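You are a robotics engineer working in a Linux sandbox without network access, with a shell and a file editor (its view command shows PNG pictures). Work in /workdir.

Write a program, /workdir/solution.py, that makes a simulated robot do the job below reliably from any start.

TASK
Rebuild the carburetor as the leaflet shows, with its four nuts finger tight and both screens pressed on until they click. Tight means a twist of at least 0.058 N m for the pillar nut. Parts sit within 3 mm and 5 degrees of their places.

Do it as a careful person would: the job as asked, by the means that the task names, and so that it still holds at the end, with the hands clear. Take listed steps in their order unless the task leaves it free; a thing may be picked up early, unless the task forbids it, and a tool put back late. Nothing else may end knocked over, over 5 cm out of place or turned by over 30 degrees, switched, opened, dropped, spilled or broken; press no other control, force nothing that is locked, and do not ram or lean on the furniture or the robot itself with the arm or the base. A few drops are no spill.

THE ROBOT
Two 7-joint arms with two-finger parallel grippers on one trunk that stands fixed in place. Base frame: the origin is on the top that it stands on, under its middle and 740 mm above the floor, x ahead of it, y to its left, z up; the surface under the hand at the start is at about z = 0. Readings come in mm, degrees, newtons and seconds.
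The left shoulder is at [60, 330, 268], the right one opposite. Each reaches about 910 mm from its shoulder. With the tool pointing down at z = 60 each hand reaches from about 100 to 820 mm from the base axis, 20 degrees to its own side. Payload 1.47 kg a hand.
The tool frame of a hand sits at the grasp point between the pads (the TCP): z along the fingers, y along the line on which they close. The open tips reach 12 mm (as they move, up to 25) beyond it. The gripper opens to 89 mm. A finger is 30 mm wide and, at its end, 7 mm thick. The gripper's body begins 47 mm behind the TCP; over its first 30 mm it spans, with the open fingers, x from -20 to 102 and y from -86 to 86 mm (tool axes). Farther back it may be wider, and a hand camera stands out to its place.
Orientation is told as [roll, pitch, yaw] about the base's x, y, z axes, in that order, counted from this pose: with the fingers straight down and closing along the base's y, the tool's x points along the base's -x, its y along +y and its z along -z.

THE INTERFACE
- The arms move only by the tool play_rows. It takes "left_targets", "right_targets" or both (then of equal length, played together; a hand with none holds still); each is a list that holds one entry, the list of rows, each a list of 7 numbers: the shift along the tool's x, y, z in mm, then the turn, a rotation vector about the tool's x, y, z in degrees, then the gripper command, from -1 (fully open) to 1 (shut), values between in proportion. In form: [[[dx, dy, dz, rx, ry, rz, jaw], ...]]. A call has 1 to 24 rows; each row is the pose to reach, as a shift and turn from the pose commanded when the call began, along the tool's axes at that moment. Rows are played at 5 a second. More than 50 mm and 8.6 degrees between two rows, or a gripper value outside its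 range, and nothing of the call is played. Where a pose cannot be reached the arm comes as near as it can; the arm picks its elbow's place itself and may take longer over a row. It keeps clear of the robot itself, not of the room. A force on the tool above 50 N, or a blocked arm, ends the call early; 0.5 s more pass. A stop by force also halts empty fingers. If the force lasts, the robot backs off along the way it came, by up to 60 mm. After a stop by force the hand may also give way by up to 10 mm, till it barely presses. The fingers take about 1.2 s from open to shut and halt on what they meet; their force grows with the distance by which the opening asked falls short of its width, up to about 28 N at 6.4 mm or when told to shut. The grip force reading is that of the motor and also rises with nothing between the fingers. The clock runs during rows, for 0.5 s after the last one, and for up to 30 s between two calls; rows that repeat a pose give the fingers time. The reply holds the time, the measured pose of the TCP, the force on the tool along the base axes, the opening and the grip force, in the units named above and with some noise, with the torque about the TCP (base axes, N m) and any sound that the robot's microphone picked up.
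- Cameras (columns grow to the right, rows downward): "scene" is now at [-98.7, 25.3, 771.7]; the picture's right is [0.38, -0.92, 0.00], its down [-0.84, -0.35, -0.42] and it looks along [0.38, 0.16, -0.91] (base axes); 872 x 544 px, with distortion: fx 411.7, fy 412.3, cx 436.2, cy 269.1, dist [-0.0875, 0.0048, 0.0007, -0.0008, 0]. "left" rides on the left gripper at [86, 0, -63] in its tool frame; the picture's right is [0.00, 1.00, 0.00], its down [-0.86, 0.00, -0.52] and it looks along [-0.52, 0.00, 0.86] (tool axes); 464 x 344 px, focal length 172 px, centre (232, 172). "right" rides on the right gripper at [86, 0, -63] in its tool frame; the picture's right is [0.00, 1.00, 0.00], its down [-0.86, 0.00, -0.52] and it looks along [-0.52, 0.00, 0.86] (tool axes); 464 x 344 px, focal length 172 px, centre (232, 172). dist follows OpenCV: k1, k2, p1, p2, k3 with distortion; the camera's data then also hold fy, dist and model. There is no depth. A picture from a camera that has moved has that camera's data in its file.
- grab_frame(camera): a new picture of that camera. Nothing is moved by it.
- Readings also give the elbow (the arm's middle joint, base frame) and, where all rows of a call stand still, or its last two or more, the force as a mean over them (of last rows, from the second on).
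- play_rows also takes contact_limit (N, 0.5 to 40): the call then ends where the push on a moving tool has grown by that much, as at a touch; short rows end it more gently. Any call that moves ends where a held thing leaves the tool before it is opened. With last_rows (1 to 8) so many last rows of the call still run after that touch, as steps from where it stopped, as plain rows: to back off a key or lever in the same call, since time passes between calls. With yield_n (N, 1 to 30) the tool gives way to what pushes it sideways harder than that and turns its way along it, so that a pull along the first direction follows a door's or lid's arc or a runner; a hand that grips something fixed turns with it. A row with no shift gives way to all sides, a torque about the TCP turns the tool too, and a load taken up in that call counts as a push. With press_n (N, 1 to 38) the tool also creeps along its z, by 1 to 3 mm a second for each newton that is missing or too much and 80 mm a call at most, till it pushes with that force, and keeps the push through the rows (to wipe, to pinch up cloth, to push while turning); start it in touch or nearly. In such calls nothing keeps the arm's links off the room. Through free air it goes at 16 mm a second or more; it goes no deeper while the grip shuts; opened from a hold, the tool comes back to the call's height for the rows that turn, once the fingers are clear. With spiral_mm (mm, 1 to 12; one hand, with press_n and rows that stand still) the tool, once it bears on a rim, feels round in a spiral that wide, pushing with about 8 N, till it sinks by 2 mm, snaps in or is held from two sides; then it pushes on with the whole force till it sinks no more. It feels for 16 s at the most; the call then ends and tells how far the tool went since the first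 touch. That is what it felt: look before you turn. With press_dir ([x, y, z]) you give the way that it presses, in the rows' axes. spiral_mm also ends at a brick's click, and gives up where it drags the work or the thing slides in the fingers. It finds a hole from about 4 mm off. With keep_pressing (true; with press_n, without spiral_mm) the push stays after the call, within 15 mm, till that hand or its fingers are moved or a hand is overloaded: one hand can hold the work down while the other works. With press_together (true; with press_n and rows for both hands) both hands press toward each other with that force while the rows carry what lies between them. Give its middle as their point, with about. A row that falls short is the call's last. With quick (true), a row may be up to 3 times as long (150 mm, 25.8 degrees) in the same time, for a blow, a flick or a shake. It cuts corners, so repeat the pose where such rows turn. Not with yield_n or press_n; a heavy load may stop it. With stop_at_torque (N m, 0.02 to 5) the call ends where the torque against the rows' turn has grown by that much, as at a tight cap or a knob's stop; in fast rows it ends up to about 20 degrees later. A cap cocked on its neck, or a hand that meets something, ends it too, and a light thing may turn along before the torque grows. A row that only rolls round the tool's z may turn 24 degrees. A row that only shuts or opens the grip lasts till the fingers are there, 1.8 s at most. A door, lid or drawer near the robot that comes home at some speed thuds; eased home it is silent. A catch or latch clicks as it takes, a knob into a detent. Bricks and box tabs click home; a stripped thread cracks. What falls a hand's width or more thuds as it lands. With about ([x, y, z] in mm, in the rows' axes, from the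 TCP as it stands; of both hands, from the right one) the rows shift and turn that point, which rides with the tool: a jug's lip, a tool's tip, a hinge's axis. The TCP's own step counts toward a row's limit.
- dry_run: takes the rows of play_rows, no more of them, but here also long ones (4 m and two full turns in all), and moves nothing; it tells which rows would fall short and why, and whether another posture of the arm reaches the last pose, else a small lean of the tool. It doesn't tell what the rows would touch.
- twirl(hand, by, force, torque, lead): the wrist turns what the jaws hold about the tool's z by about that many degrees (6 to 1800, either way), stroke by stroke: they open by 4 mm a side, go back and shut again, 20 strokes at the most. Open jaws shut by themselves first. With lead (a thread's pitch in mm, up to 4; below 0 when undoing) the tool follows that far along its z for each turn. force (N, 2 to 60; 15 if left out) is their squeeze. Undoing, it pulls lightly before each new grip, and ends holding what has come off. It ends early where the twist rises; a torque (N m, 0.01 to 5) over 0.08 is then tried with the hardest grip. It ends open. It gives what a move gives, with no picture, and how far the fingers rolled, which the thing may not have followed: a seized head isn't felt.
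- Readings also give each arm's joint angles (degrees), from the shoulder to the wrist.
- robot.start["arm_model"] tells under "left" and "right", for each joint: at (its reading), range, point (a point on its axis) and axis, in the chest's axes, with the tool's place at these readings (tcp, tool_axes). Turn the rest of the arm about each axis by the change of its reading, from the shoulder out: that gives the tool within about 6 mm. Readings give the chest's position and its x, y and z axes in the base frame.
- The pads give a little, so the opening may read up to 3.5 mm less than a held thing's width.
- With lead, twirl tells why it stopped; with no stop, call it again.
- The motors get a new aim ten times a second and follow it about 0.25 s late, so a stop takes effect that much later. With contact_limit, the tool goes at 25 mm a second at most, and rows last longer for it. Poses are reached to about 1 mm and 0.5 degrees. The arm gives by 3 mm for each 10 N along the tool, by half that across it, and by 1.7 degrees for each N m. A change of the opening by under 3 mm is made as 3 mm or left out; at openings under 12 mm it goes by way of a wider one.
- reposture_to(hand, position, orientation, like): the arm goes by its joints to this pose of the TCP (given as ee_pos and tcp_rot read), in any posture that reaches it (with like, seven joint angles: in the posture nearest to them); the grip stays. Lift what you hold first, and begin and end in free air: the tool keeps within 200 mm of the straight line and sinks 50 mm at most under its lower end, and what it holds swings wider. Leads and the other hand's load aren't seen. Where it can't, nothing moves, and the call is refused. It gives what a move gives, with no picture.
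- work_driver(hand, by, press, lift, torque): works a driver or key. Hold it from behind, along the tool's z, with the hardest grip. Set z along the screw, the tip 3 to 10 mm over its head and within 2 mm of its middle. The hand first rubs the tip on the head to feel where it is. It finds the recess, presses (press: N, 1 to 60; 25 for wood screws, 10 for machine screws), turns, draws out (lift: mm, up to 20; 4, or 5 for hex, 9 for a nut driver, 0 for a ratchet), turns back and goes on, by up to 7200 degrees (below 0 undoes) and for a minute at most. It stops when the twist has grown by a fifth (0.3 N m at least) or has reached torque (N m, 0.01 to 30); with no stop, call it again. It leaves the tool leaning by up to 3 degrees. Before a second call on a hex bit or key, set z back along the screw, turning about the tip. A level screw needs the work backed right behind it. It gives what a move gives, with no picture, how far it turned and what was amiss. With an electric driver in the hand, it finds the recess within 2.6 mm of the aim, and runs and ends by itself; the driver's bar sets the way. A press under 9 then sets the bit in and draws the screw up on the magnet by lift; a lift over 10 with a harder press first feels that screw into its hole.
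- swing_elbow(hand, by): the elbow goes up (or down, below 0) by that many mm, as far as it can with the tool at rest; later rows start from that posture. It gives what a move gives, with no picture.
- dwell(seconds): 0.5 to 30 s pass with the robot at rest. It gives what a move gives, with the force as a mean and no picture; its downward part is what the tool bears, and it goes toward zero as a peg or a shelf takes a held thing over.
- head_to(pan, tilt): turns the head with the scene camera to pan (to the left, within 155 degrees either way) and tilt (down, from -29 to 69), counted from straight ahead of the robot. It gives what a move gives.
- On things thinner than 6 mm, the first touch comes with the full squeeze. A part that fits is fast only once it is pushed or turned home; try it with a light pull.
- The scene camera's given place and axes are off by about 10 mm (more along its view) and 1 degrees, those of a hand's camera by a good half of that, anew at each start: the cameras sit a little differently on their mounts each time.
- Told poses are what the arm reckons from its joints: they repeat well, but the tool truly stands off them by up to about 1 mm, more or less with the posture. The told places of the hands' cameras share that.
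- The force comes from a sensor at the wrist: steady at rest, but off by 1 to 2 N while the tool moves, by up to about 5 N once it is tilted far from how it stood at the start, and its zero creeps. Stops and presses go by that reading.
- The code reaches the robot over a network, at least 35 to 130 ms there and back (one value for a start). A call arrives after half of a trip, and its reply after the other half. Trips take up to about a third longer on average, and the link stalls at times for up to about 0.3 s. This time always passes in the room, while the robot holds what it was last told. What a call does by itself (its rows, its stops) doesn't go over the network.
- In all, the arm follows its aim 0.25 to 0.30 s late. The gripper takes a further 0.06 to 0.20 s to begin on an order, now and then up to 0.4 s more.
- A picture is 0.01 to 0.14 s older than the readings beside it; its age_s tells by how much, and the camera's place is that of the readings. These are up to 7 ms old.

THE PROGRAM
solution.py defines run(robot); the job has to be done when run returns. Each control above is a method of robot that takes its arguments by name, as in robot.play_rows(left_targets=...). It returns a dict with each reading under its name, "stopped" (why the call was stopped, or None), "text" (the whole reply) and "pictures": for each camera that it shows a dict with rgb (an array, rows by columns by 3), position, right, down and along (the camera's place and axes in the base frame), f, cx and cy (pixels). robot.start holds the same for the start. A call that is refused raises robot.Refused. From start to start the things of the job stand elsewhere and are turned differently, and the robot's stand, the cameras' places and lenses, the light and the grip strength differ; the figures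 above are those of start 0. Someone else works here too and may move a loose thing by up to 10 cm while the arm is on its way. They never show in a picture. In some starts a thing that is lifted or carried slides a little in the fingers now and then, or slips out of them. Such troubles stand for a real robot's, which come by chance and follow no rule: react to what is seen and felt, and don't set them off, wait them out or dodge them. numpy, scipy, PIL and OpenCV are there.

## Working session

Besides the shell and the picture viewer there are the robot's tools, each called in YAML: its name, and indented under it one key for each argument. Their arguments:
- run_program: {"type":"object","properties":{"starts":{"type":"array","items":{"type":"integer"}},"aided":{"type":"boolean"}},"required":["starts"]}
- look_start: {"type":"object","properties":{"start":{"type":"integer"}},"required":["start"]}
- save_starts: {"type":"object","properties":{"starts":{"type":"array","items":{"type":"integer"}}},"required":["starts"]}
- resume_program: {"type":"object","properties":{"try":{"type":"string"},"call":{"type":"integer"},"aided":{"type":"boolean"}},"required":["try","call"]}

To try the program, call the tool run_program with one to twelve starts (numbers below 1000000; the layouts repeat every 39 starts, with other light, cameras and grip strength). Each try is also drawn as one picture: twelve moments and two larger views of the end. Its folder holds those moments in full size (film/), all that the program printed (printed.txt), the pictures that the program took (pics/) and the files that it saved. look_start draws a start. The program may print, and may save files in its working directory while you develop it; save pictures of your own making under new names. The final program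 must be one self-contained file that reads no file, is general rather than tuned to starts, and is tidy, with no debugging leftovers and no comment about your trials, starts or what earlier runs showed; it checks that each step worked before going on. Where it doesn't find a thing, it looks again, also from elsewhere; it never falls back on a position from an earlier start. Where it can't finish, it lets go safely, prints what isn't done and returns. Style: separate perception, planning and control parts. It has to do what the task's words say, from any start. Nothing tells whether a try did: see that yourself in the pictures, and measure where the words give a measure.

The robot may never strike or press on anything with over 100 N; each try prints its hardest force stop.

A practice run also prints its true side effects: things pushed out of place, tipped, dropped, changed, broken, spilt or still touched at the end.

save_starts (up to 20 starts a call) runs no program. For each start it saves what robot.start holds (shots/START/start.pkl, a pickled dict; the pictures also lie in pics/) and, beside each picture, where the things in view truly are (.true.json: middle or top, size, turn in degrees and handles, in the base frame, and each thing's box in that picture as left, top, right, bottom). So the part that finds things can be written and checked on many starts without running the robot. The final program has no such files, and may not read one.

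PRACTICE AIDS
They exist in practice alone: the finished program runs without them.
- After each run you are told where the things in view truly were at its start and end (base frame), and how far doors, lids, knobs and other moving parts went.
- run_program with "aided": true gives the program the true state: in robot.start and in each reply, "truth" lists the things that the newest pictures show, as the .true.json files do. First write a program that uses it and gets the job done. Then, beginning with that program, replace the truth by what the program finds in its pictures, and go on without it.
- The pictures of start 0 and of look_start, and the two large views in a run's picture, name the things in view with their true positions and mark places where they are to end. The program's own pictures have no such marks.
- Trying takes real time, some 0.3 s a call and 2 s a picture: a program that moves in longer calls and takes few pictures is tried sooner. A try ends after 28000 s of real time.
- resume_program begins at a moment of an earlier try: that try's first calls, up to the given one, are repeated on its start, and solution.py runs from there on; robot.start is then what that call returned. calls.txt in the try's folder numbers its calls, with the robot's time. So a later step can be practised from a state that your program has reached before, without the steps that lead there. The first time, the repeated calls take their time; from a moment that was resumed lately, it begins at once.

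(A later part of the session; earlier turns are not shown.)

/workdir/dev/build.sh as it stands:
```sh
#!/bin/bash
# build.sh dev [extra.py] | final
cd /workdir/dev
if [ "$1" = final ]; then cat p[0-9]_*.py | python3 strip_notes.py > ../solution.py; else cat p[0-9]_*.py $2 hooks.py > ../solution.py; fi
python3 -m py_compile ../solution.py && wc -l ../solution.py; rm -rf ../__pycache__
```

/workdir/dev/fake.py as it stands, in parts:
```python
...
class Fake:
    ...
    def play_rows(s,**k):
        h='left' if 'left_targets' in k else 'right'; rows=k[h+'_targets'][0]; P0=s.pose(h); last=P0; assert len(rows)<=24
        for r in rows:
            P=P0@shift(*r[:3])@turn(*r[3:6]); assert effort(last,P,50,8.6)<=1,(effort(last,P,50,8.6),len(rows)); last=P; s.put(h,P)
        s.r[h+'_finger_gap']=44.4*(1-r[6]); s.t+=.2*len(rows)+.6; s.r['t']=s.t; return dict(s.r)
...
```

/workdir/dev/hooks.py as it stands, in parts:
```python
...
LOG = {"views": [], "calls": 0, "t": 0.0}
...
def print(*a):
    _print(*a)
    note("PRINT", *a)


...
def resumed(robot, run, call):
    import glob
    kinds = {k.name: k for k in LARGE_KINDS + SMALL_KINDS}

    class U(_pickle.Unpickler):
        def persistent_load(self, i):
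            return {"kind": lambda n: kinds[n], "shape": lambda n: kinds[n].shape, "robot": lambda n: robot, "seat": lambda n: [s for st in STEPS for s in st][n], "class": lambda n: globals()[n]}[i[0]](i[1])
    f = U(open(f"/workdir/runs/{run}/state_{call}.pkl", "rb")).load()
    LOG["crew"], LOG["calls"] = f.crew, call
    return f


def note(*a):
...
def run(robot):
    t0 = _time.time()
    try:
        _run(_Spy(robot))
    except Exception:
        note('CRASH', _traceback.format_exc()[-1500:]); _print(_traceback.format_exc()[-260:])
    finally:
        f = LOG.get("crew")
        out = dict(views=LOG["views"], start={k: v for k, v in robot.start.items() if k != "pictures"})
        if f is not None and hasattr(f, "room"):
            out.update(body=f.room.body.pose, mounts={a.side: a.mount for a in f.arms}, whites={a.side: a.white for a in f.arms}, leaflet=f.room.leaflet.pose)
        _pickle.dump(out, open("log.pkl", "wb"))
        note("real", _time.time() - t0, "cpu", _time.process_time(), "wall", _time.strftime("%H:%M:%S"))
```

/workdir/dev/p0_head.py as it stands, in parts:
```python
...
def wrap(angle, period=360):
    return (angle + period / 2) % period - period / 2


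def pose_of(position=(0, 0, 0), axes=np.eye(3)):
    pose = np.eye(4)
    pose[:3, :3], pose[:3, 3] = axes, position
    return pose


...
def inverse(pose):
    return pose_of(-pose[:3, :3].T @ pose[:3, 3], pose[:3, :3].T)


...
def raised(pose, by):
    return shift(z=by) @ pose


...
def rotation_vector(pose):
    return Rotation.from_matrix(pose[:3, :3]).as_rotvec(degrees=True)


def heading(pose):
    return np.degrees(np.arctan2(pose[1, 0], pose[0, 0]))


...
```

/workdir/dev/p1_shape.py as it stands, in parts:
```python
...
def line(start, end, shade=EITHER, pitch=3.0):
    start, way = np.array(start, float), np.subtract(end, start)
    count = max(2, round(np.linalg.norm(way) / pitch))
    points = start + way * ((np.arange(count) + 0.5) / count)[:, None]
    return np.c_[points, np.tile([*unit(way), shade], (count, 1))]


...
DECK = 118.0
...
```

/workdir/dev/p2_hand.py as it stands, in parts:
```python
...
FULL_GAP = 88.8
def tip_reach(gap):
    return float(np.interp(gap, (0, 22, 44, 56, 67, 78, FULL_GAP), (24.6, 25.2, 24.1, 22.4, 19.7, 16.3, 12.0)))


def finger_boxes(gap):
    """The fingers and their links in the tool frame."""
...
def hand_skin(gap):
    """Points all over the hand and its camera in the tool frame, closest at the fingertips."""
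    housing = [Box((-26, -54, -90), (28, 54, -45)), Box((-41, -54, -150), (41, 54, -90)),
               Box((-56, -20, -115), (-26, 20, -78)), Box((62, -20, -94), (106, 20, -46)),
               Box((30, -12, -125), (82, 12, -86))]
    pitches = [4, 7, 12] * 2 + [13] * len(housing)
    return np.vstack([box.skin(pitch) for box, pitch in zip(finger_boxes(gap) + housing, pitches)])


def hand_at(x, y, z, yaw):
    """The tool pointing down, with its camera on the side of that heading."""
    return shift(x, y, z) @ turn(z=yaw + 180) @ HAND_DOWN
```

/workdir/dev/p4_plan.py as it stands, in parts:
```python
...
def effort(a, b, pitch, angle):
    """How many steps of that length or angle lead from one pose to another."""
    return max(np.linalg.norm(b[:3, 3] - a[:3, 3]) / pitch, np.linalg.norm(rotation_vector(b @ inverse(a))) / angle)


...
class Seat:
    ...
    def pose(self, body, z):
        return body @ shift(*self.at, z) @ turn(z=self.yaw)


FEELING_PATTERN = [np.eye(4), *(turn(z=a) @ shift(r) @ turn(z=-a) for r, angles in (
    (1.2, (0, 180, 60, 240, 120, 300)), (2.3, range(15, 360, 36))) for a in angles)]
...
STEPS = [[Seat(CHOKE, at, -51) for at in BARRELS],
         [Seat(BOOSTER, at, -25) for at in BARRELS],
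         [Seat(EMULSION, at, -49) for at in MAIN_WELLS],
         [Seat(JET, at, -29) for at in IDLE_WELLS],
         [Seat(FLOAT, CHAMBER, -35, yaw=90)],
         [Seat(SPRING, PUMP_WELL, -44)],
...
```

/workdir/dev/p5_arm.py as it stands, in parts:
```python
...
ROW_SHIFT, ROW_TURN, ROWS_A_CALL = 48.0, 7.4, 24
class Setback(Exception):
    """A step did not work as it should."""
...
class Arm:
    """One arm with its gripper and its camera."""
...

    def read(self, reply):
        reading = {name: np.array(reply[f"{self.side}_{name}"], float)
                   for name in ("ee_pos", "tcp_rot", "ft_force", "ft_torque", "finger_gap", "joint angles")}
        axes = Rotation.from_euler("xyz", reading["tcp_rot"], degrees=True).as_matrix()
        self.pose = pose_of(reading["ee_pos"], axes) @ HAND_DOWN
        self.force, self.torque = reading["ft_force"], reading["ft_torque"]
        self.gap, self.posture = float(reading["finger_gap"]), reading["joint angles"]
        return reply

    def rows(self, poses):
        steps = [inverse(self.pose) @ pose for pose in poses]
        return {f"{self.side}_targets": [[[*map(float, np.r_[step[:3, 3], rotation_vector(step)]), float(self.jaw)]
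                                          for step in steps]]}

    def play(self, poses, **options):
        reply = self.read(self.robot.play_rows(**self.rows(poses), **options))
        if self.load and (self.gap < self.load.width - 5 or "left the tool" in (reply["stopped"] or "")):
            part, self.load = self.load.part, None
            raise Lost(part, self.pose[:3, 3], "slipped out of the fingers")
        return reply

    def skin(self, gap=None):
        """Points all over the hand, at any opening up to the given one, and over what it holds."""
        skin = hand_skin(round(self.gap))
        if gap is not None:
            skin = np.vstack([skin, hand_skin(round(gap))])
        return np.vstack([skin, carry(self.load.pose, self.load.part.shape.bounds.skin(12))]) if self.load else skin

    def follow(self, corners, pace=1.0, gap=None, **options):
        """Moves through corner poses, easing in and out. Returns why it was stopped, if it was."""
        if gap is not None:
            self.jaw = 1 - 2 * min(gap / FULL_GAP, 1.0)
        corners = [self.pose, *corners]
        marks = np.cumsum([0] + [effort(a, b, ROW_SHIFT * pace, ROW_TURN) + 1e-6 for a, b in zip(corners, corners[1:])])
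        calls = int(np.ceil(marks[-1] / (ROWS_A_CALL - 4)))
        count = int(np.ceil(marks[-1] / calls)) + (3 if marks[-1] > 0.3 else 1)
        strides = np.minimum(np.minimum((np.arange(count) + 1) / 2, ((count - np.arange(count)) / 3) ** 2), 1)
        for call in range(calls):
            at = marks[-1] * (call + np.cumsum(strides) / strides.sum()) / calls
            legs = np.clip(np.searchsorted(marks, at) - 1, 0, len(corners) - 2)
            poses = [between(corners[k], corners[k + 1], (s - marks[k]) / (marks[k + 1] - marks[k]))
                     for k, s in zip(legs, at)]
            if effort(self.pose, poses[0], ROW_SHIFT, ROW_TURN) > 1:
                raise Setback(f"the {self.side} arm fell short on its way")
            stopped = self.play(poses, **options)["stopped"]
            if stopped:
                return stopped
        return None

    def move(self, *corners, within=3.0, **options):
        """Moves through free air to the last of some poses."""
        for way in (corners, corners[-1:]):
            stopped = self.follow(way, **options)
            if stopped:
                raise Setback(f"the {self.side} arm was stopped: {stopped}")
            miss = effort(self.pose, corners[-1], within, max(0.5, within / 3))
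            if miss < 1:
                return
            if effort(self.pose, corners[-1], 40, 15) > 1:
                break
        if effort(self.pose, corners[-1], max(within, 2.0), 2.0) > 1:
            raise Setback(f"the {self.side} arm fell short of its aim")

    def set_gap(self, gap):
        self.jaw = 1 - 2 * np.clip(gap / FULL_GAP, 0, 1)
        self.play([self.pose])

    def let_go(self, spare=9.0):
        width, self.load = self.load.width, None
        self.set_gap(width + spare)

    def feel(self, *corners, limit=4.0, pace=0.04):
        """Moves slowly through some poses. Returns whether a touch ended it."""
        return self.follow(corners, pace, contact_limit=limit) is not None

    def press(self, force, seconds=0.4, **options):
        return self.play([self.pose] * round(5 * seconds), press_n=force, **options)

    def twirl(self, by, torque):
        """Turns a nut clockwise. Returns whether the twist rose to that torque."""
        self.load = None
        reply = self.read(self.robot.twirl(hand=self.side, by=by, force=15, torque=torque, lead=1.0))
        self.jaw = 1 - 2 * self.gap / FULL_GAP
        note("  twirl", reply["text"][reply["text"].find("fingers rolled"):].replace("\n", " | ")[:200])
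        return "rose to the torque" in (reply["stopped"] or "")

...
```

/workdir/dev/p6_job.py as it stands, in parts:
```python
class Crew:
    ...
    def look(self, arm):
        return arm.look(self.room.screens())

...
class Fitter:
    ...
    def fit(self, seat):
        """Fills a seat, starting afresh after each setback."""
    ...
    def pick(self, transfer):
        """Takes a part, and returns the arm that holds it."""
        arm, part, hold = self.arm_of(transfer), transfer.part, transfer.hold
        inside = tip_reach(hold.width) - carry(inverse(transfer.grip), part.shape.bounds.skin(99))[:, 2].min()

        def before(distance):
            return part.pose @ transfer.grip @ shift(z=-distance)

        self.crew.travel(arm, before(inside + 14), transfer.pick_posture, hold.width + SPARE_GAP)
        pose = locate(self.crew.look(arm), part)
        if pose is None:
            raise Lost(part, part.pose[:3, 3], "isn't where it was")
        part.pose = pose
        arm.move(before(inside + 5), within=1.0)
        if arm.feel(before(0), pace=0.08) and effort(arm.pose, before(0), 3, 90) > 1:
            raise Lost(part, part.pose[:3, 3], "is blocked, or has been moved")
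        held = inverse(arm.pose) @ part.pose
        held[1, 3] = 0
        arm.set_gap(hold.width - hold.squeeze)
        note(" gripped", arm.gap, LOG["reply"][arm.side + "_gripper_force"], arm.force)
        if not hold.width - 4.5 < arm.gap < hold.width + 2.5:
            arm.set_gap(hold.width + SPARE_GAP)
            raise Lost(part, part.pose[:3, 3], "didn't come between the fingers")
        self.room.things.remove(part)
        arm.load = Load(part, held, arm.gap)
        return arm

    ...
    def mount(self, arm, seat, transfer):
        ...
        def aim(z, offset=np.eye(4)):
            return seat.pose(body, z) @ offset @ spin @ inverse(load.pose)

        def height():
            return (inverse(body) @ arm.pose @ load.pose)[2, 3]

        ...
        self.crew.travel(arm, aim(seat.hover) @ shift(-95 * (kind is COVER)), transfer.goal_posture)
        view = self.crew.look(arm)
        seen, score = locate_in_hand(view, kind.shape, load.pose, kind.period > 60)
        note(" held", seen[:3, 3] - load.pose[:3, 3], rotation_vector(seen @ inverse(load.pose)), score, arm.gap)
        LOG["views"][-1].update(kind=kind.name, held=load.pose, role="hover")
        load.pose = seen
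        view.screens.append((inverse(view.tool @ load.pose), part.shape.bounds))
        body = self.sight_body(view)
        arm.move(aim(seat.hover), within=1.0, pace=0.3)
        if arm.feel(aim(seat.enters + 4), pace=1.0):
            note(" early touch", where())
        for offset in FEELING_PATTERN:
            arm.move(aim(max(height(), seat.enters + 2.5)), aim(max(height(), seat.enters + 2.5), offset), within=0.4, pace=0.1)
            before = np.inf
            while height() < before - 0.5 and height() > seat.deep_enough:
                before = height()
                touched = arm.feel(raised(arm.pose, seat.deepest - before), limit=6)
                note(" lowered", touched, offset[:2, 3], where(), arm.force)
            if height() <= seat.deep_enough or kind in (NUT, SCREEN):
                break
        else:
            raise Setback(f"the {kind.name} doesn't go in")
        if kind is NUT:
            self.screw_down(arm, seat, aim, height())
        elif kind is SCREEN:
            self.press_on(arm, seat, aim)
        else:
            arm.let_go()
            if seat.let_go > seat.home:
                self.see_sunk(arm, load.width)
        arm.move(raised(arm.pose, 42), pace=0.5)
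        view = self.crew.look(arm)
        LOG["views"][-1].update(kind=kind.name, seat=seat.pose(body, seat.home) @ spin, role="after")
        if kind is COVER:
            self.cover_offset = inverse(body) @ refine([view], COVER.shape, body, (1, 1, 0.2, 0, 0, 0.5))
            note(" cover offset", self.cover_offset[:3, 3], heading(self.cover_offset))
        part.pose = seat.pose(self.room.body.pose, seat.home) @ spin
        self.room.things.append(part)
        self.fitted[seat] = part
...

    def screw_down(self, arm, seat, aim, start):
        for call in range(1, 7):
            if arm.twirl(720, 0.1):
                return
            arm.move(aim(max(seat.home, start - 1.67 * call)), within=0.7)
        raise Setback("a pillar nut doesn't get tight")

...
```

```bash
cd /workdir/runs; sed -i 's/_print(_traceback.format_exc()\[-260:\])/_print(_traceback.format_exc().strip().split("\\n")[-1][-90:])/' ../dev/hooks.py; for s in 4 2; do echo == $s; awk '/PLAN cover/{p=1} p' 015_start$s/notes.txt | grep -v " seen\| site\|gripped" | cut -c1-230 | head -60; done
```

```text
== 4
[301 513s] PLAN cover [316. 224.] right 2.06 lean 0 to [306.  25. 118.]
[312 534s]  held [0.25 0.01 0.52] [-0.    0.03  0.26] 0.86 22.0
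[318 544s]  lowered True [0. 0.] [0.09 0.33 0.11] [ 0.1  0.  -1.6]
[321 547s]  cover offset [ 0.26  0.3  -0.02] -0.03
[323 553s] PLAN trumpet [385. 423.] left 1.79 lean 0 to [306.  70. 124.]
[333 574s]  held [-0.03 -0.4  -0.16] [0.01 0.01 1.34] 0.81 48.0
[337 580s]  lowered False [0. 0.] [0.07 0.07 4.12] [0.1 0.1 0.3]
[341 583s] PLAN trumpet [573. 332.] left 0.36 lean 0 to [305. -20. 124.]
[352 607s]  held [-0.19  0.16 -0.23] [-0.    0.08 -1.55] 0.84 48.0
[357 614s]  lowered False [0. 0.] [0.25 0.08 4.18] [ 0.7 -2.5  0. ]
[361 617s] PLAN pillar nut [184. 363.] left 1.74 lean 28 to [346. 365.   0.]
[371 639s]  put down [-0.17 -0.16 -0.33] [0.4 0.1 0.5]
[374 642s] PLAN pillar nut [345. 365.] left 1.06 lean 0 to [348.  70. 129.]
[383 658s]  held [-0.17 -0.03 -0.01] [-0.   -0.01 -0.  ] 0.46 12.0
[388 665s]  lowered True [0. 0.] [-0.79  0.04 15.84] [-0.6 -0.3  0.6]
[389 666s]  lowered True [0. 0.] [-0.79  0.04 15.84] [-0.5 -0.1  0.5]
[390 707s]   twirl fingers rolled: 720.0 | strokes: 5
[393 757s]   twirl fingers rolled: 720.0 | strokes: 5
[396 806s]   twirl fingers rolled: 720.0 | strokes: 5
[398 811s] PRINT Setback: the left arm fell short of its aim.
[398 811s] SETBACK [345.9  69.5 189.7] 18.8
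[413 846s] seek pillar nut 110 6 [(array([425.33,  52.89]), np.float64(0.54))]
[414 846s]   dry run: right hand would fall short: row 21, 22, 23 (row 21: joint 7 at its end (1 is at the shoulder); short by 5.0 mm and 93.0 degrees; another posture of the arm reaches the last pose)
[416 846s]   dry run: right hand would fall short: row 21, 22, 23 (row 21: joint 7 at its end (1 is at the shoulder); short by 5.0 mm and 92.0 degrees; another posture of the arm reaches the last pose)
[418 846s]   dry run: right hand would fall short: row 13, 14, 15, 16, 17, 18, 19, 20, 21, 22 (row 13: joint 7 at its end (1 is at the shoulder); short by 11.0 mm and 97.0 degrees; another posture of the arm reaches the last pose)
[420 846s]   dry run: right hand would fall short: row 14, 15, 16, 17, 18, 19, 20, 21, 22, 23 (row 14: joint 7 at its end (1 is at the shoulder); short by 5.0 mm and 89.0 degrees; another posture of the arm reaches the last pose)
[422 846s] PLAN pillar nut [426.  53.] right 3.75 lean 15 to [371. 215.   0.]
[432 878s]  put down [-0.14  0.7  -0.02] [ 0.5 -0.3  1. ]
[435 881s] PLAN pillar nut [370. 216.] right 1.11 lean 0 to [348.  70. 129.]
[444 897s] PRINT Setback: the right hand met something on its way down.
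[444 897s] SETBACK [348.2  70.4 235.4] 12.0
[449 911s]  put down [ 0.41 -0.33 -0.4 ] [ 0.3 -0.2  0.5]
[452 914s] PLAN pillar nut [346. 215.] right 1.11 lean 0 to [348.  70. 129.]
[460 928s] PRINT Setback: the right hand met something on its way down.
[460 928s] SETBACK [347.5  70.4 235.7] 12.0
[464 938s]  put down [0.61 0.04 1.  ] [0.5 0.  0.7]
[467 941s] PLAN pillar nut [346. 215.] right 1.11 lean 0 to [348.  70. 129.]
[476 955s] PRINT Setback: the right hand met something on its way down.
[476 955s] SETBACK [348.3  70.  235.4] 12.0
[481 972s]  put down [-0.07  0.26  0.4 ] [0.4 0.1 0.9]
[484 975s]   dry run: right hand would fall short: row 8, 9, 10, 11, 12, 13, 14, 15, 16, 17, 18, 19, 20, 21 (row 8: the arm would meet the robot's body; short by 0.0 mm and 79.0 degrees; another posture of the arm reaches the last
[485 975s]   dry run: right hand would fall short: row 8, 9, 10, 11 (row 8: the arm would meet the robot's body; short by 0.0 mm and 79.0 degrees; another posture of the arm reaches the last pose)
[486 975s] PLAN pillar nut [345. 215.] right 1.05 lean 0 to [348.  70. 129.]
[494 990s] PRINT Setback: the right hand met something on its way down.
[494 990s] SETBACK [348.8  69.3 235.3] 12.0
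[498 1000s]  put down [-0.35  0.32 -0.  ] [-0.1 -0.2  0.7]
[500 1004s] CRASH Traceback (most recent call last):
  File "solution.py", line 1826, in run
    _run(_Spy(robot))
    ~~~~^^^^^^^^^^^^^
  File "solution.py", line 1708, in run
    work(Fitter(crew))
    ~~~~^^^^^^^^^^^^^^
  File "solution.py", line 1714, in work
    fitter.fit(seat)
    ~~~~~~~~~~^^^^^^
  File "solution.py", line 1497, in fit
    raise Setback(f"a {seat.kind.name} could not be fitted")
<run_path>.Setback: a pillar nut could not be fitted

== 2
[315 524s] PLAN cover [219. 213.] left 9.32 lean 0 to [305.  25. 118.]
[325 549s]  held [-0.31 -0.12 -0.19] [-0.    0.18  0.27] 0.79 22.1
[330 559s]  lowered True [0. 0.] [-0.1  -0.27 -0.18] [ 0.9 -0.1 -2.9]
[333 562s]  cover offset [ 0.07 -0.69  0.06] -0.21
[334 562s]   dry run: left hand would fall short: row 8, 9, 10, 11, 12, 13, 14, 15, 16, 17, 18 (row 8: joint 7 at its end (1 is at the shoulder); short by 15.0 mm and 115.0 degrees; another posture of the arm reaches the last pose
[335 562s]   dry run: left hand would fall short: row 8, 9, 10, 11 (row 8: joint 7 at its end (1 is at the shoulder); short by 15.0 mm and 115.0 degrees; another posture of the arm reaches the last pose)
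[336 562s]   dry run: left hand would fall short: row 9, 10, 11, 12, 13, 14, 15 (row 9: joint 7 at its end (1 is at the shoulder); short by 26.0 mm and 116.0 degrees; another posture of the arm reaches the last pose)
[337 562s]   dry run: left hand would fall short: row 9, 10, 11 (row 9: joint 7 at its end (1 is at the shoulder); short by 26.0 mm and 116.0 degrees; another posture of the arm reaches the last pose)
[338 562s] PLAN trumpet [517. 384.] left 0.49 lean 0 to [305.  70. 124.]
[349 582s]  held [-0.18 -0.12 -0.19] [-0.   -0.03  1.26] 0.81 48.0
[354 589s]  lowered True [0. 0.] [ 0.85 -0.25 14.67] [-0.3 -0.2  0.5]
[355 590s]  lowered True [0. 0.] [ 0.68 -0.5  14.57] [-0.3 -0.9  0.1]
[358 595s]  lowered True [1.2 0. ] [ 1.05 -1.09 14.87] [-0.5 -0.4  0.1]
[359 596s]  lowered True [1.2 0. ] [ 1.09 -1.36 14.77] [-0.3 -0.5  0.2]
[362 602s]  lowered False [-1.2  0. ] [-0.42 -0.55  5.17] [-0.6  0.8  2.9]
[366 605s] PLAN trumpet [191. 359.] left 2.2 lean 28 to [420. 415.   0.]
[372 620s] PRINT Setback: the trumpet slipped out of the fingers.
[372 620s] SETBACK [201.2 361.2  94.2] 19.8
[379 632s] seek trumpet 110 3 [(array([207.26, 362.56]), np.float64(0.8))]
[380 632s] PLAN trumpet [207. 363.] left 2.1 lean 28 to [420. 415.   0.]
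[389 659s]  put down [ 0.26  0.1  -0.35] [ 0.  -0.7  0.9]
[392 662s] PLAN trumpet [420. 415.] left 0.28 lean 0 to [305. -20. 124.]
[401 679s]  held [ 0.32 -0.28  0.15] [ 0.   -0.02 -1.28] 0.79 48.0
[407 688s]  lowered True [0. 0.] [-0.16  0.29  6.77] [ 0.3 -0.1  0.5]
[411 690s] PLAN pillar nut [472. -13.] left 1.11 lean 0 to [347.  70. 129.]
[420 707s]  held [-0.09  0.07 -0.03] [-0.    0.03  0.  ] 0.52 12.2
[424 713s]  lowered True [0. 0.] [-1.26 -0.79 16.3 ] [-0.1 -0.5  0.3]
[425 714s]  lowered True [0. 0.] [-1.15 -0.78 16.3 ] [ 0.1 -1.1  0.4]
[426 755s]   twirl fingers rolled: 720.0 | strokes: 5
[428 760s] PRINT Setback: the left arm fell short of its aim.
[428 760s] SETBACK [345.3  70.1 193.5] 18.9
[443 795s] seek pillar nut 110 6 [(array([435.44,  45.71]), np.float64(0.58))]
[445 802s] PLAN pillar nut [381. 325.] left 2.67 lean 0 to [347.  70. 129.]
[454 822s] PRINT Setback: the left hand met something on its way down.
[454 822s] SETBACK [346.7  70.4 238.8] 12.2
[458 832s]  put down [ 0.1  -0.43 -0.63] [ 0.4 -0.2  0.3]
[461 835s] PLAN pillar nut [345. 339.] left 1.02 lean 0 to [347.  70. 129.]
[469 854s] PRINT Setback: the left hand met something on its way down.
[469 854s] SETBACK [347.8  69.9 238. ] 12.2
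[473 865s]  put down [-0.11  0.09 -1.01] [ 0.4 -0.6  0.2]
[476 868s] PLAN pillar nut [370. 265.] left 1.01 lean 0 to [347.  70. 129.]
[484 885s] PRINT Setback: the left hand met something on its way down.
[484 885s] SETBACK [346.3  70.4 239.1] 12.2
[489 900s]  put down [0.09 0.33 0.  ] [ 0.1 -0.1  0.4]
[492 903s] PLAN pillar nut [345. 215.] left 1.03 lean 0 to [347.  70. 129.]
[500 919s] PRINT Setback: the left hand met something on its way down.
[500 919s] SETBACK [347.1  69.5 239.6] 12.2
[504 929s]  put down [-0.47 -0.69 -0.49] [ 0.5 -0.7  0.4]
[507 932s] PLAN pillar nut [344. 214.] left 1.05 lean 0 to [347.  70. 129.]
[515 949s] PRINT Setback: the left hand met something on its way down.
[515 949s] SETBACK [346.3  70.7 239.6] 12.2
[519 960s]  put down [ 0.7  -0.38 -0.1 ] [ 0.2 -0.7  0.3]
[522 963s] PLAN pillar nut [370. 265.] left 1.07 lean 0 to [347.  70. 129.]
[530 980s] PRINT Setback: the left hand met something on its way down.
[530 980s] SETBACK [346.1  70.5 240.2] 12.2
[535 998s]  put down [ 0.41  0.22 -0.7 ] [ 0.2 -0.4  0.5]
[537 1001s] CRASH Traceback (most recent call last):
  File "solution.py", line 1826, in run
    _run(_Spy(robot))
    ~~~~^^^^^^^^^^^^^
```

```bash
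cd /workdir/runs; for s in 0 7; do echo == $s; grep -v " seen\| site\|gripped" 015_start$s/notes.txt | cut -c1-200 | head -26; done; for s in 4 2 8 12; do grep -c "lowered" 015_start$s/notes.txt; grep "sunk" 015_start$s/notes.txt | awk '{printf "%s ", $NF}'; done
```

```text
== 0
[11 26s] calibrated left 5 0.92 [255.36  74.64] -0.01 13
[49 84s] calibrated right 5 0.95 [254.76  74.99] -0.06 7
[63 105s] found 21
[64 105s]   dry run: right hand would fall short: row 8, 9, 10, 11, 12, 13, 14, 15, 16, 17, 18, 19, 20, 21, 22, 23, 24 (row 8: joint 7 at its end (1 is at the shoulder); short by 8.0 mm and 66.0 degre
[65 105s]   dry run: right hand would fall short: row 8, 9, 10, 11 (row 8: joint 7 at its end (1 is at the shoulder); short by 8.0 mm and 66.0 degrees; another posture of the arm reaches the last pose
[66 105s] PLAN choke tube [426.  14.] right 2.3 lean 0 to [255. 120. 106.]
[76 147s]  held [-0.06  0.17 -0.26] [ 0.    0.04 -0.  ] 0.52 38.1
[81 153s]  lowered True [0. 0.] [ 0.93 -0.12 -3.11] [ 0.2 -1.4 -0.6]
[82 155s]  lowered True [0. 0.] [ 0.73 -0.14 -2.92] [ 0.2 -1.   0.4]
[85 159s]  lowered True [1.2 0. ] [ 1.43  0.16 -3.12] [-0.2 -0.7 -0.3]
[86 161s]  lowered False [1.2 0. ] [  0.93  -0.14 -11.02] [-0.1 -0.3 -0.2]
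[88 164s]  sunk? 5.3
[91 166s]   dry run: right hand would fall short: row 10, 11, 12, 13 (row 10: joint 7 at its end (1 is at the shoulder); short by 4.0 mm and 26.0 degrees; another posture of the arm reaches the last p
[92 166s]   dry run: right hand would fall short: row 10, 11 (row 10: joint 7 at its end (1 is at the shoulder); short by 4.0 mm and 26.0 degrees; another posture of the arm reaches the last pose)
[95 180s] PLAN choke tube [87. 15.] left 6.2 lean 15 to [ 320. -185.    0.]
[106 205s]  put down [ 0.48  0.03 -0.23] [0.1 0.2 0.7]
[109 208s] PLAN choke tube [ 320. -185.] left 2.23 lean 0 to [255.  30. 106.]
[118 227s]  held [0.38 0.   0.27] [-0.    0.01  0.  ] 0.72 36.8
[123 234s]  lowered False [0. 0.] [  0.77  -0.34 -11.02] [2.9 1.8 1.2]
[125 237s]  sunk? 5.1
[128 238s] PLAN booster venturi [137. 116.] left 4.83 lean 0 to [255. 120. 108.]
[130 246s] PRINT Setback: the left hand met something on its way down.
[130 246s] SETBACK [137.  116.4  85.4] 51.2
[132 247s] PLAN booster venturi [137. 116.] left 4.83 lean 0 to [255. 120. 108.]
[134 252s] PRINT Setback: the left hand met something on its way down.
[134 252s] SETBACK [136.8 116.2  73.5] 50.9
== 7
[11 24s] calibrated left 5 0.95 [254.81 -25.3 ] -0.13 9
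[40 74s] calibrated right 5 0.95 [254.7  -24.81] 0.02 12
[64 112s] found 20
[65 112s] PLAN choke tube [137.  23.] right 2.58 lean 0 to [255.  20. 106.]
[67 142s] PRINT Setback: the right hand met something on its way down.
[67 142s] SETBACK [138.   22.6  85.6] 50.0
[69 144s] PLAN choke tube [137.  23.] right 2.58 lean 0 to [255.  20. 106.]
[71 149s] PRINT Setback: the right hand met something on its way down.
[71 149s] SETBACK [136.2  23.6  73.6] 50.0
[73 151s] PLAN choke tube [137.  23.] right 2.58 lean 0 to [255.  20. 106.]
[75 156s] PRINT Setback: the right hand met something on its way down.
[75 156s] SETBACK [136.5  23.1  72.9] 50.0
[77 158s] PLAN choke tube [137.  23.] right 2.58 lean 0 to [255.  20. 106.]
[79 162s] FORCE STOP play_rows stopped in row 4 (right hand): the force on the tool passed its limit at 50 N (the readings are from after the
[79 162s] PRINT Setback: the right hand met something on its way down.
[79 162s] SETBACK [136.7  23.   73.7] 50.0
[81 164s] PLAN choke tube [137.  23.] right 2.58 lean 0 to [255.  20. 106.]
[83 169s] PRINT Setback: the right hand met something on its way down.
[83 169s] SETBACK [136.5  23.   72.9] 50.0
[85 171s] PLAN choke tube [137.  23.] right 2.58 lean 0 to [255.  20. 106.]
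[87 176s] PRINT Setback: the right hand met something on its way down.
[87 176s] SETBACK [136.3  22.7  73.2] 50.0
[89 178s] PLAN choke tube [137.  23.] right 2.58 lean 0 to [255.  20. 106.]
[91 182s] PRINT Setback: the right hand met something on its way down.
[91 182s] SETBACK [137.   22.8  73.8] 50.0
[92 184s] CRASH Traceback (most recent call last):
18
4.8 5.2 4.8 4.8 4.4 4.8 4.4 4.4 5.2 4.8 20
5.1 5.5 4.8 4.8 4.1 4.4 4.5 4.5 5.5 5.5 19
4.8 4.8 4.8 4.8 4.4 4.8 4.2 4.4 5.3 5.3 35
5.0 4.7 4.7 4.7 5.0 5.0 4.3 4.3 5.5 4.7 
```

```bash
cd /workdir/runs; ls 015_start7/film 015_start0/film | tr '\n' ' '; python3 - <<'E'
import cv2,glob,numpy as np
f=sorted(glob.glob('015_start7/film/*.png')); print(cv2.imread(f[0]).shape)
a=cv2.imread('015_start7/film.png'); print(a.shape)
E
```

```text
015_start0/film: 00_0s.png 01_22s.png 02_41s.png 03_53s.png 04_72s.png 05_89s.png 06_129s.png 07_151s.png 08_184s.png 09_205s.png 10_242s.png 11_281s.png  015_start7/film: 00_0s.png 01_15s.png 02_28s.png 03_42s.png 04_57s.png 05_68s.png 06_89s.png 07_100s.png 08_136s.png 09_152s.png 10_171s.png 11_184s.png (400, 640, 3)
(1000, 1280, 3)
```

View /workdir/runs/015_start7/film.png

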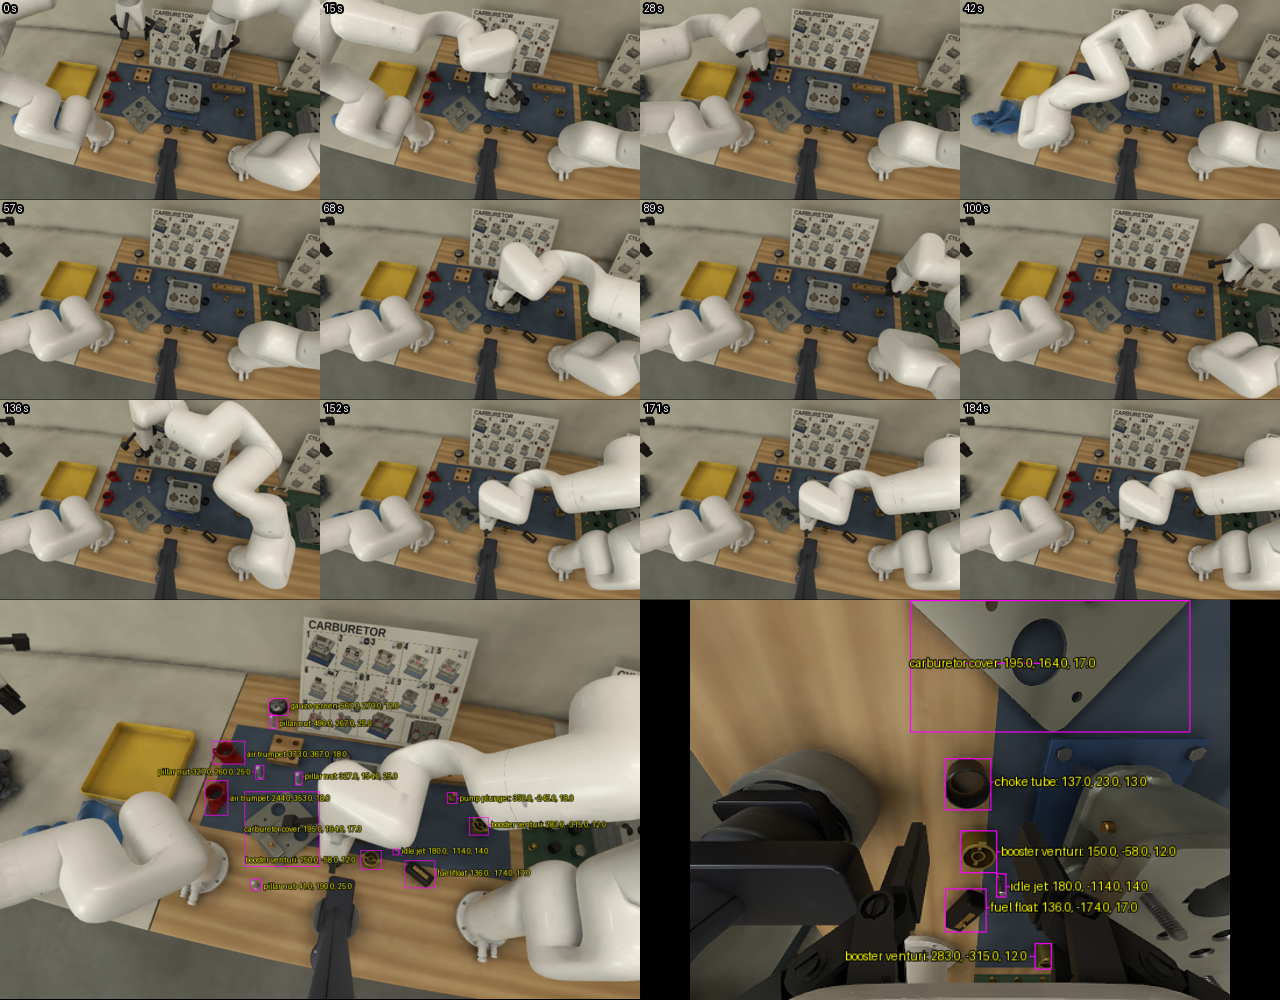

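```bash
cd /workdir/dev; ls ../runs/015_start4/state_* | tr '\n' ' ' | sed 's/..\/runs\/015_start4\///g'; cat > /tmp/sub.py <<'E'
def sub(f,a,b):
    s=open(f).read(); assert s.count(a)==1,(f,a,s.count(a)); open(f,'w').write(s.replace(a,b))
def between(f,a,b,new):
    s=open(f).read(); i=s.index(a); j=s.index(b,i) if b else len(s); open(f,'w').write(s[:i]+new+s[j:])
E
cp /tmp/sub.py sub.py
python3 - <<'E'
exec(open('sub.py').read())
sub('p2_hand.py','''    return np.vstack([box.skin(pitch) for box, pitch in zip(finger_boxes(gap) + housing, pitches)])
''','''    y, z = np.interp(gap, (8, 44, FULL_GAP), (59, 74, 89)), np.interp(gap, (8, 44, FULL_GAP), (-43, -52, -66))
    knuckle = [(gap / 2 + 15, tip_reach(gap) - 36), (y - 8, z + 11), (y, z + 4), (y, z - 10), (54, -90)]
    links = [line((x, side * a[0], a[1]), (x, side * b[0], b[1]), pitch=6)[:, :3]
             for a, b in zip(knuckle, knuckle[1:]) for x in (-16, -5, 5, 16) for side in (1, -1)]
    return np.vstack(links + [box.skin(pitch) for box, pitch in zip(finger_boxes(gap) + housing, pitches)])
''')
E
cat > /tmp/x.py <<'E'

def run(robot):
    arm = Arm(robot, "left")
    home = hand_at(347, 70, 250, heading(arm.pose) + 180)
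    home = pose_of((347, 70, 250), arm.pose[:3, :3])
    arm.move(raised(arm.pose, 30), home)
    C = np.zeros(3)
    M0 = arm.pose.copy()
    def go(d, n=1, hold=0, **o):
        nonlocal C
        d = np.array(d, float); C = C + d
        t = M0[:3, :3].T @ d
        rows = [[*(t * min(1, (k + 1) / n)), 0, 0, 0, float(arm.jaw)] for k in range(n + hold)]
        arm.read(robot.play_rows(left_targets=[[[float(x) for x in r] for r in rows]], **o))
        note("go", d, n, hold, "err", arm.pose[:3, 3] - M0[:3, 3] - C, rotation_vector(arm.pose @ inverse(M0)))
    go((0, 0, 0)); go((0, 0, 0))
    for d in [(.3, 0, 0)] * 5 + [(-.3, 0, 0)] * 5 + [(0, .5, 0)] * 3 + [(0, -.5, 0)] * 3:
        go(d)
    go((20, 0, 0), 3); go((0, 0, 0)); go((0, 0, 0), 1, 5); go((-20, 0, 0), 3); go((0, 0, 0)); go((0, 0, 0), 1, 5)
    for k in range(2):
        for _ in range(4):
            go((0, 0, -5), 3, contact_limit=5)
        go((0, 0, 20), 4); go((0, 0, 0))
E
./build.sh dev /tmp/x.py
```

```text
state_110.pkl state_132.pkl state_151.pkl state_169.pkl state_187.pkl state_205.pkl state_240.pkl state_263.pkl state_282.pkl state_300.pkl state_321.pkl state_340.pkl state_360.pkl state_68.pkl state_88.pkl 1862 ../solution.py
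```

resume_program:
  try: "015_start4"
  call: 360

```text
start 4: the program ran to its end; ended at 655 s after 37 calls; force stops 0; side effects: none; picture: runs/016_start4/film.png
truly, at the start (base frame, mm): choke tube middle [182.0, 100.0, 13.0], turned 1.0 degrees; choke tube middle [210.0, -162.0, 13.0], turned 136.0 degrees; booster venturi middle [111.0, 36.0, 12.0], turned 149.0 degrees; booster venturi middle [506.0, -262.0, 12.0], turned -79.0 degrees; emulsion tube middle [458.0, -54.0, 28.0], turned -83.0 degrees; emulsion tube middle [464.0, -100.0, 28.0], turned -74.0 degrees; idle jet middle [310.0, -96.0, 14.0], turned -57.0 degrees; idle jet middle [436.0, -313.0, 14.0], turned -175.0 degrees; fuel float middle [322.0, -248.0, 17.0], turned 28.0 degrees; pump spring middle [277.0, -132.0, 10.0], turned -139.0 degrees; pump plunger middle [479.0, -334.0, 18.0], turned -97.0 degrees; carburetor cover middle [295.0, 224.0, 17.0], turned 91.0 degrees; air trumpet middle [572.0, 331.0, 18.0], turned 176.0 degrees; air trumpet middle [385.0, 422.0, 18.0], turned 39.0 degrees; pillar nut middle [184.0, 362.0, 25.0], turned -11.0 degrees; pillar nut middle [176.0, 293.0, 25.0], turned -13.0 degrees
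truly, at the end (base frame, mm): choke tube middle [305.0, 70.0, 80.0], turned -15.0 degrees; booster venturi middle [305.0, -20.0, 105.0], turned 91.0 degrees; booster venturi middle [306.0, 71.0, 105.0], turned -90.0 degrees; pump plunger middle [377.0, -20.0, 112.0], turned -22.0 degrees; carburetor cover middle [325.0, 25.0, 135.0], turned -90.0 degrees; air trumpet middle [305.0, -20.0, 142.0], turned 89.0 degrees; air trumpet middle [305.0, 70.0, 142.0], turned -89.0 degrees; pillar nut middle [184.0, 362.0, 25.0], turned -11.0 degrees; pillar nut middle [176.0, 293.0, 25.0], turned -13.0 degrees; pillar nut middle [425.0, 52.0, 25.0], turned -25.0 degrees; pillar nut middle [235.0, 333.0, 25.0], turned 116.0 degrees; gauze screen middle [490.0, 129.0, 12.0], turned 79.0 degrees; gauze screen middle [375.0, -140.0, 12.0], turned -4.0 degrees; cylinder head middle [320.0, -695.0, 59.0], turned -90.0 degrees; nut block middle [465.0, 260.0, 8.0], turned -90.0 degrees; jet block middle [467.0, -123.0, 11.0], turned -83.0 degrees
```

```bash
cd /workdir/runs; cut -c1-150 016_start4/notes.txt
```

```text
[2 620s] go [0. 0. 0.] 1 0 err [-0.2  0.1  0.4] [0. 0. 0.]
[3 620s] go [0. 0. 0.] 1 0 err [-0.3  0.1  0.3] [0. 0. 0.]
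[4 621s] go [0.3 0.  0. ] 1 0 err [-0.6  0.1  0.3] [0. 0. 0.]
[5 622s] go [0.3 0.  0. ] 1 0 err [0.2 0.6 0. ] [-0.  -0.   0.1]
[6 623s] go [0.3 0.  0. ] 1 0 err [-0.2  0.5  0. ] [0. 0. 0.]
[7 624s] go [0.3 0.  0. ] 1 0 err [-0.5  0.5  0. ] [0. 0. 0.]
[8 624s] go [0.3 0.  0. ] 1 0 err [ 0.5  0.6 -0.1] [0. 0. 0.]
[9 625s] go [-0.3  0.   0. ] 1 0 err [-0.7  0.4  0.3] [-0.  -0.   0.1]
[10 626s] go [-0.3  0.   0. ] 1 0 err [-0.4  0.4  0.3] [0. 0. 0.]
[11 627s] go [-0.3  0.   0. ] 1 0 err [-0.1  0.4  0.3] [0. 0. 0.]
[12 628s] go [-0.3  0.   0. ] 1 0 err [-0.6  0.3  0. ] [0. 0. 0.]
[13 628s] go [-0.3  0.   0. ] 1 0 err [-0.3  0.3  0.1] [0. 0. 0.]
[14 629s] go [0.  0.5 0. ] 1 0 err [-0.3 -0.2  0. ] [0. 0. 0.]
[15 630s] go [0.  0.5 0. ] 1 0 err [-0.3  0.3 -0.1] [0. 0. 0.]
[16 631s] go [0.  0.5 0. ] 1 0 err [-0.3 -0.3 -0.1] [0. 0. 0.]
[17 632s] go [ 0.  -0.5  0. ] 1 0 err [-0.3  0.2 -0.1] [0. 0. 0.]
[18 632s] go [ 0.  -0.5  0. ] 1 0 err [-0.3  0.7 -0.1] [0. 0. 0.]
[19 633s] go [ 0.  -0.5  0. ] 1 0 err [-0.2  0.   0.1] [0. 0. 0.]
[20 634s] go [20.  0.  0.] 3 0 err [0.  1.3 0.1] [0.05 0.09 0.1 ]
[21 635s] go [0. 0. 0.] 1 0 err [-0.3  1.2  0.2] [0. 0. 0.]
[22 637s] go [0. 0. 0.] 1 5 err [-0.3  1.2  0.2] [0. 0. 0.]
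[23 638s] go [-20.   0.   0.] 3 0 err [-0.4  0.7 -0.3] [0. 0. 0.]
[24 639s] go [0. 0. 0.] 1 0 err [-0.2  0.6 -0.2] [0. 0. 0.]
[25 641s] go [0. 0. 0.] 1 5 err [-0.2  0.7 -0.2] [0. 0. 0.]
[26 642s] go [ 0.  0. -5.] 3 0 err [-0.3  0.7 -0.1] [ 0.05  0.09 -0.  ]
[27 643s] go [ 0.  0. -5.] 3 0 err [-0.1  0.4  0.5] [0. 0. 0.]
[28 644s] go [ 0.  0. -5.] 3 0 err [ 0.2  0.2 -0.1] [0.05 0.09 0.1 ]
[29 646s] go [ 0.  0. -5.] 3 0 err [-0.1  0.2  0. ] [0.05 0.09 0.1 ]
[30 647s] go [ 0.  0. 20.] 4 0 err [-0.6  0.5  0.1] [0. 0. 0.]
[31 648s] go [0. 0. 0.] 1 0 err [-0.4  0.4  0.2] [0. 0. 0.]
[32 649s] go [ 0.  0. -5.] 3 0 err [-0.4  0.6  0.2] [ 0.05  0.09 -0.  ]
[33 650s] go [ 0.  0. -5.] 3 0 err [-0.6  0.5  0.3] [0. 0. 0.]
[34 651s] go [ 0.  0. -5.] 3 0 err [-0.3  0.3 -0.1] [0.05 0.09 0.1 ]
[35 652s] go [ 0.  0. -5.] 3 0 err [-0.5  0.2  0.2] [ 0.05  0.09 -0.  ]
[36 654s] go [ 0.  0. 20.] 4 0 err [-0.9  0.3  0.3] [0. 0. 0.]
[37 655s] go [0. 0. 0.] 1 0 err [-0.8  0.1  0.4] [0. 0. 0.]
[37 655s] real 36.21 cpu 0.94 wall 04:08:54
```

```bash
cd /workdir/dev
python3 - <<'E'
exec(open('sub.py').read())
sub('p5_arm.py','''    def read(self, reply):
''','''    def read(self, reply, ordered=None):
        """Takes in a reply. The measured pose scatters round the commanded one, so that is only eased toward it."""
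''')
sub('p5_arm.py','''        self.force, self.torque = reading["ft_force"], reading["ft_torque"]
''','''        on_track = ordered is not None and not reply["stopped"] and effort(ordered, self.pose, 3, 1.5) < 1
        self.commanded = between(ordered, self.pose, 0.3) if on_track else self.pose
        self.force, self.torque = reading["ft_force"], reading["ft_torque"]
''')
sub('p5_arm.py','steps = [inverse(self.pose) @ pose for pose in poses]','steps = [inverse(self.commanded) @ pose for pose in poses]')
sub('p5_arm.py','reply = self.read(self.robot.play_rows(**self.rows(poses), **options))','reply = self.read(self.robot.play_rows(**self.rows(poses), **options), poses[-1])')
sub('p5_arm.py','corners = [self.pose, *corners]','corners = [self.commanded, *corners]')
sub('p5_arm.py','if effort(self.pose, poses[0], ROW_SHIFT, ROW_TURN) > 1:','if effort(self.commanded, poses[0], ROW_SHIFT, ROW_TURN) > 1:')
between('p5_arm.py','    def move(self','    def let_go','''    def move(self, *corners, within=3.0, **options):
        """Moves through free air to the last of some poses."""
        for way in (corners, corners[-1:]):
            stopped = self.follow(way, **options)
            if stopped:
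                raise Setback(f"the {self.side} arm was stopped: {stopped}")
            if effort(self.pose, corners[-1], within, max(1.0, within / 2)) < 1:
                return
            if effort(self.pose, corners[-1], 40, 15) > 1:
                break
        if effort(self.pose, corners[-1], max(within, 3.0), 2.0) > 1:
            note("short", self.pose[:3, 3] - corners[-1][:3, 3], rotation_vector(self.pose @ inverse(corners[-1])), self.posture)
            raise Setback(f"the {self.side} arm fell short of its aim")

    def rise(self, by, pace=0.4):
        self.move(raised(self.commanded, by), pace=pace)

    def set_gap(self, gap):
        self.jaw = 1 - 2 * np.clip(gap / FULL_GAP, 0, 1)
        self.play([self.commanded])

''')
between('p5_arm.py','    def press(self','    def twirl','')
sub('p6_job.py','arm.move(before(inside + 5), within=1.0)','arm.move(before(inside + 5), pace=0.3)')
sub('p6_job.py','arm.move(aim(seat.hover), within=1.0, pace=0.3)','arm.move(aim(seat.hover), pace=0.3)')
sub('p6_job.py','''            arm.move(aim(max(height(), seat.enters + 2.5)), aim(max(height(), seat.enters + 2.5), offset), within=0.4, pace=0.1)
            before = np.inf
            while height() < before - 0.5 and height() > seat.deep_enough:
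                before = height()
                touched = arm.feel(raised(arm.pose, seat.deepest - before), limit=6)
''','''            if offset is not FEELING_PATTERN[0]:
                clear = max(height() + 1, seat.enters + 2)
                arm.move(raised(arm.commanded, clear - height()), aim(clear, offset), pace=0.1)
            before = np.inf
            while before - 0.5 > height() > seat.deep_enough:
                before = height()
                touched = arm.feel(raised(arm.commanded, seat.deepest - before), limit=6)
''')
between('p6_job.py','    def screw_down','def run(robot)','''    def screw_down(self, arm, seat, start):
        top = arm.pose
        for call in range(1, 7):
            tight = arm.twirl(720, 0.1)
            note(" after twirl", arm.pose[:3, 3] - top[:3, 3], wrap(heading(arm.pose) - heading(top)), arm.gap)
            if tight:
                return
            arm.follow([raised(top, max(seat.home - start, -1.67 * call))])
        raise Setback("a pillar nut doesn't get tight")

    def press_on(self, arm, seat, aim):
        arm.let_go()
        arm.rise(22)
        self.crew.look(arm)
        arm.set_gap(46)
        arm.feel(raised(arm.commanded, -25), limit=3)
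        note(" touched", arm.pose[2, 3] + 0 - tip_reach(arm.gap) - DECK)
        for force in (10, 18, 28):
            arm.feel(raised(arm.commanded, -14), limit=force, pace=0.02)
            reply = LOG["reply"]
            note(" press", force, arm.pose[2, 3] + 0 - tip_reach(arm.gap) - DECK, arm.force, [l for l in reply["text"].split("\\n") if "sound" in l or "click" in l])
            if "click" in reply["text"]:
                break


''')
sub('p6_job.py','self.screw_down(arm, seat, aim, height())','self.screw_down(arm, seat, height())')
sub('p6_job.py','arm.move(raised(arm.pose, 42), pace=0.5)','arm.rise(42)')
sub('hooks.py','''    LOG["crew"], LOG["calls"] = f.crew, call
''','''    LOG["crew"], LOG["calls"] = f.crew, call
    for a in f.crew.arms:
        a.read(robot.start)
''')
E
cat > /tmp/x.py <<'E'

def run(robot):
    f = resumed(robot, "015_start4", 360)
    for seat in STEPS[-1]:
        f.fit(seat)
E
./build.sh dev /tmp/x.py
```

```text
1854 ../solution.py
```

resume_program:
  try: "015_start4"
  call: 360

```text
start 4: the program ran to its end; ended at 1021 s after 207 calls; force stops 0; side effects: none; picture: runs/017_start4/film.png
truly, at the start (base frame, mm): choke tube middle [182.0, 100.0, 13.0], turned 1.0 degrees; choke tube middle [210.0, -162.0, 13.0], turned 136.0 degrees; booster venturi middle [111.0, 36.0, 12.0], turned 149.0 degrees; booster venturi middle [506.0, -262.0, 12.0], turned -79.0 degrees; emulsion tube middle [458.0, -54.0, 28.0], turned -83.0 degrees; emulsion tube middle [464.0, -100.0, 28.0], turned -74.0 degrees; idle jet middle [310.0, -96.0, 14.0], turned -57.0 degrees; idle jet middle [436.0, -313.0, 14.0], turned -175.0 degrees; fuel float middle [322.0, -248.0, 17.0], turned 28.0 degrees; pump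 spring middle [277.0, -132.0, 10.0], turned -139.0 degrees; pump plunger middle [479.0, -334.0, 18.0], turned -97.0 degrees; carburetor cover middle [295.0, 224.0, 17.0], turned 91.0 degrees; air trumpet middle [572.0, 331.0, 18.0], turned 176.0 degrees; air trumpet middle [385.0, 422.0, 18.0], turned 39.0 degrees; pillar nut middle [184.0, 362.0, 25.0], turned -11.0 degrees; pillar nut middle [176.0, 293.0, 25.0], turned -13.0 degrees
truly, at the end (base frame, mm): booster venturi middle [305.0, -20.0, 105.0], turned 91.0 degrees; pump plunger middle [377.0, -20.0, 112.0], turned -22.0 degrees; carburetor cover middle [325.0, 25.0, 135.0], turned -90.0 degrees; air trumpet middle [305.0, -20.0, 142.0], turned 89.0 degrees; air trumpet middle [305.0, 70.0, 142.0], turned -90.0 degrees; pillar nut middle [184.0, 362.0, 25.0], turned -11.0 degrees; pillar nut middle [176.0, 293.0, 25.0], turned -13.0 degrees; pillar nut middle [425.0, 52.0, 25.0], turned -25.0 degrees; pillar nut middle [235.0, 333.0, 25.0], turned 116.0 degrees; gauze screen middle [305.0, 70.0, 165.0], turned 93.0 degrees; gauze screen middle [417.0, -111.0, 12.0], turned -134.0 degrees; leaflet middle [636.0, 25.0, 133.0], turned -90.0 degrees; jet block middle [467.0, -123.0, 11.0], turned -83.0 degrees; cylinder head middle [320.0, -695.0, 59.0], turned -90.0 degrees; nut block middle [465.0, 260.0, 8.0], turned -90.0 degrees; exhaust bucket middle [250.0, -523.0, 11.0], turned 90.0 degrees
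truly, parts that move: light switch rocker turns from -7 (shut) to 7 (open) degrees: 7 at the start, 7 to 7 on the way, 7 at the end
Setback: the screen slipped out of the fingers.
Setback: the right arm was stopped: stopped in row 4 (right hand): the held thing left the tool; the commanded pose is now the measured one.
Setback: a screen is nowhere to be seen.
Setback: a screen is nowhere to be seen.
Setback: a screen is nowhere to be seen.
Setback: a screen is nowhere to be seen.
Setback: a screen is nowhere to be seen.
<run_path>.Setback: a screen could not be fitted
```

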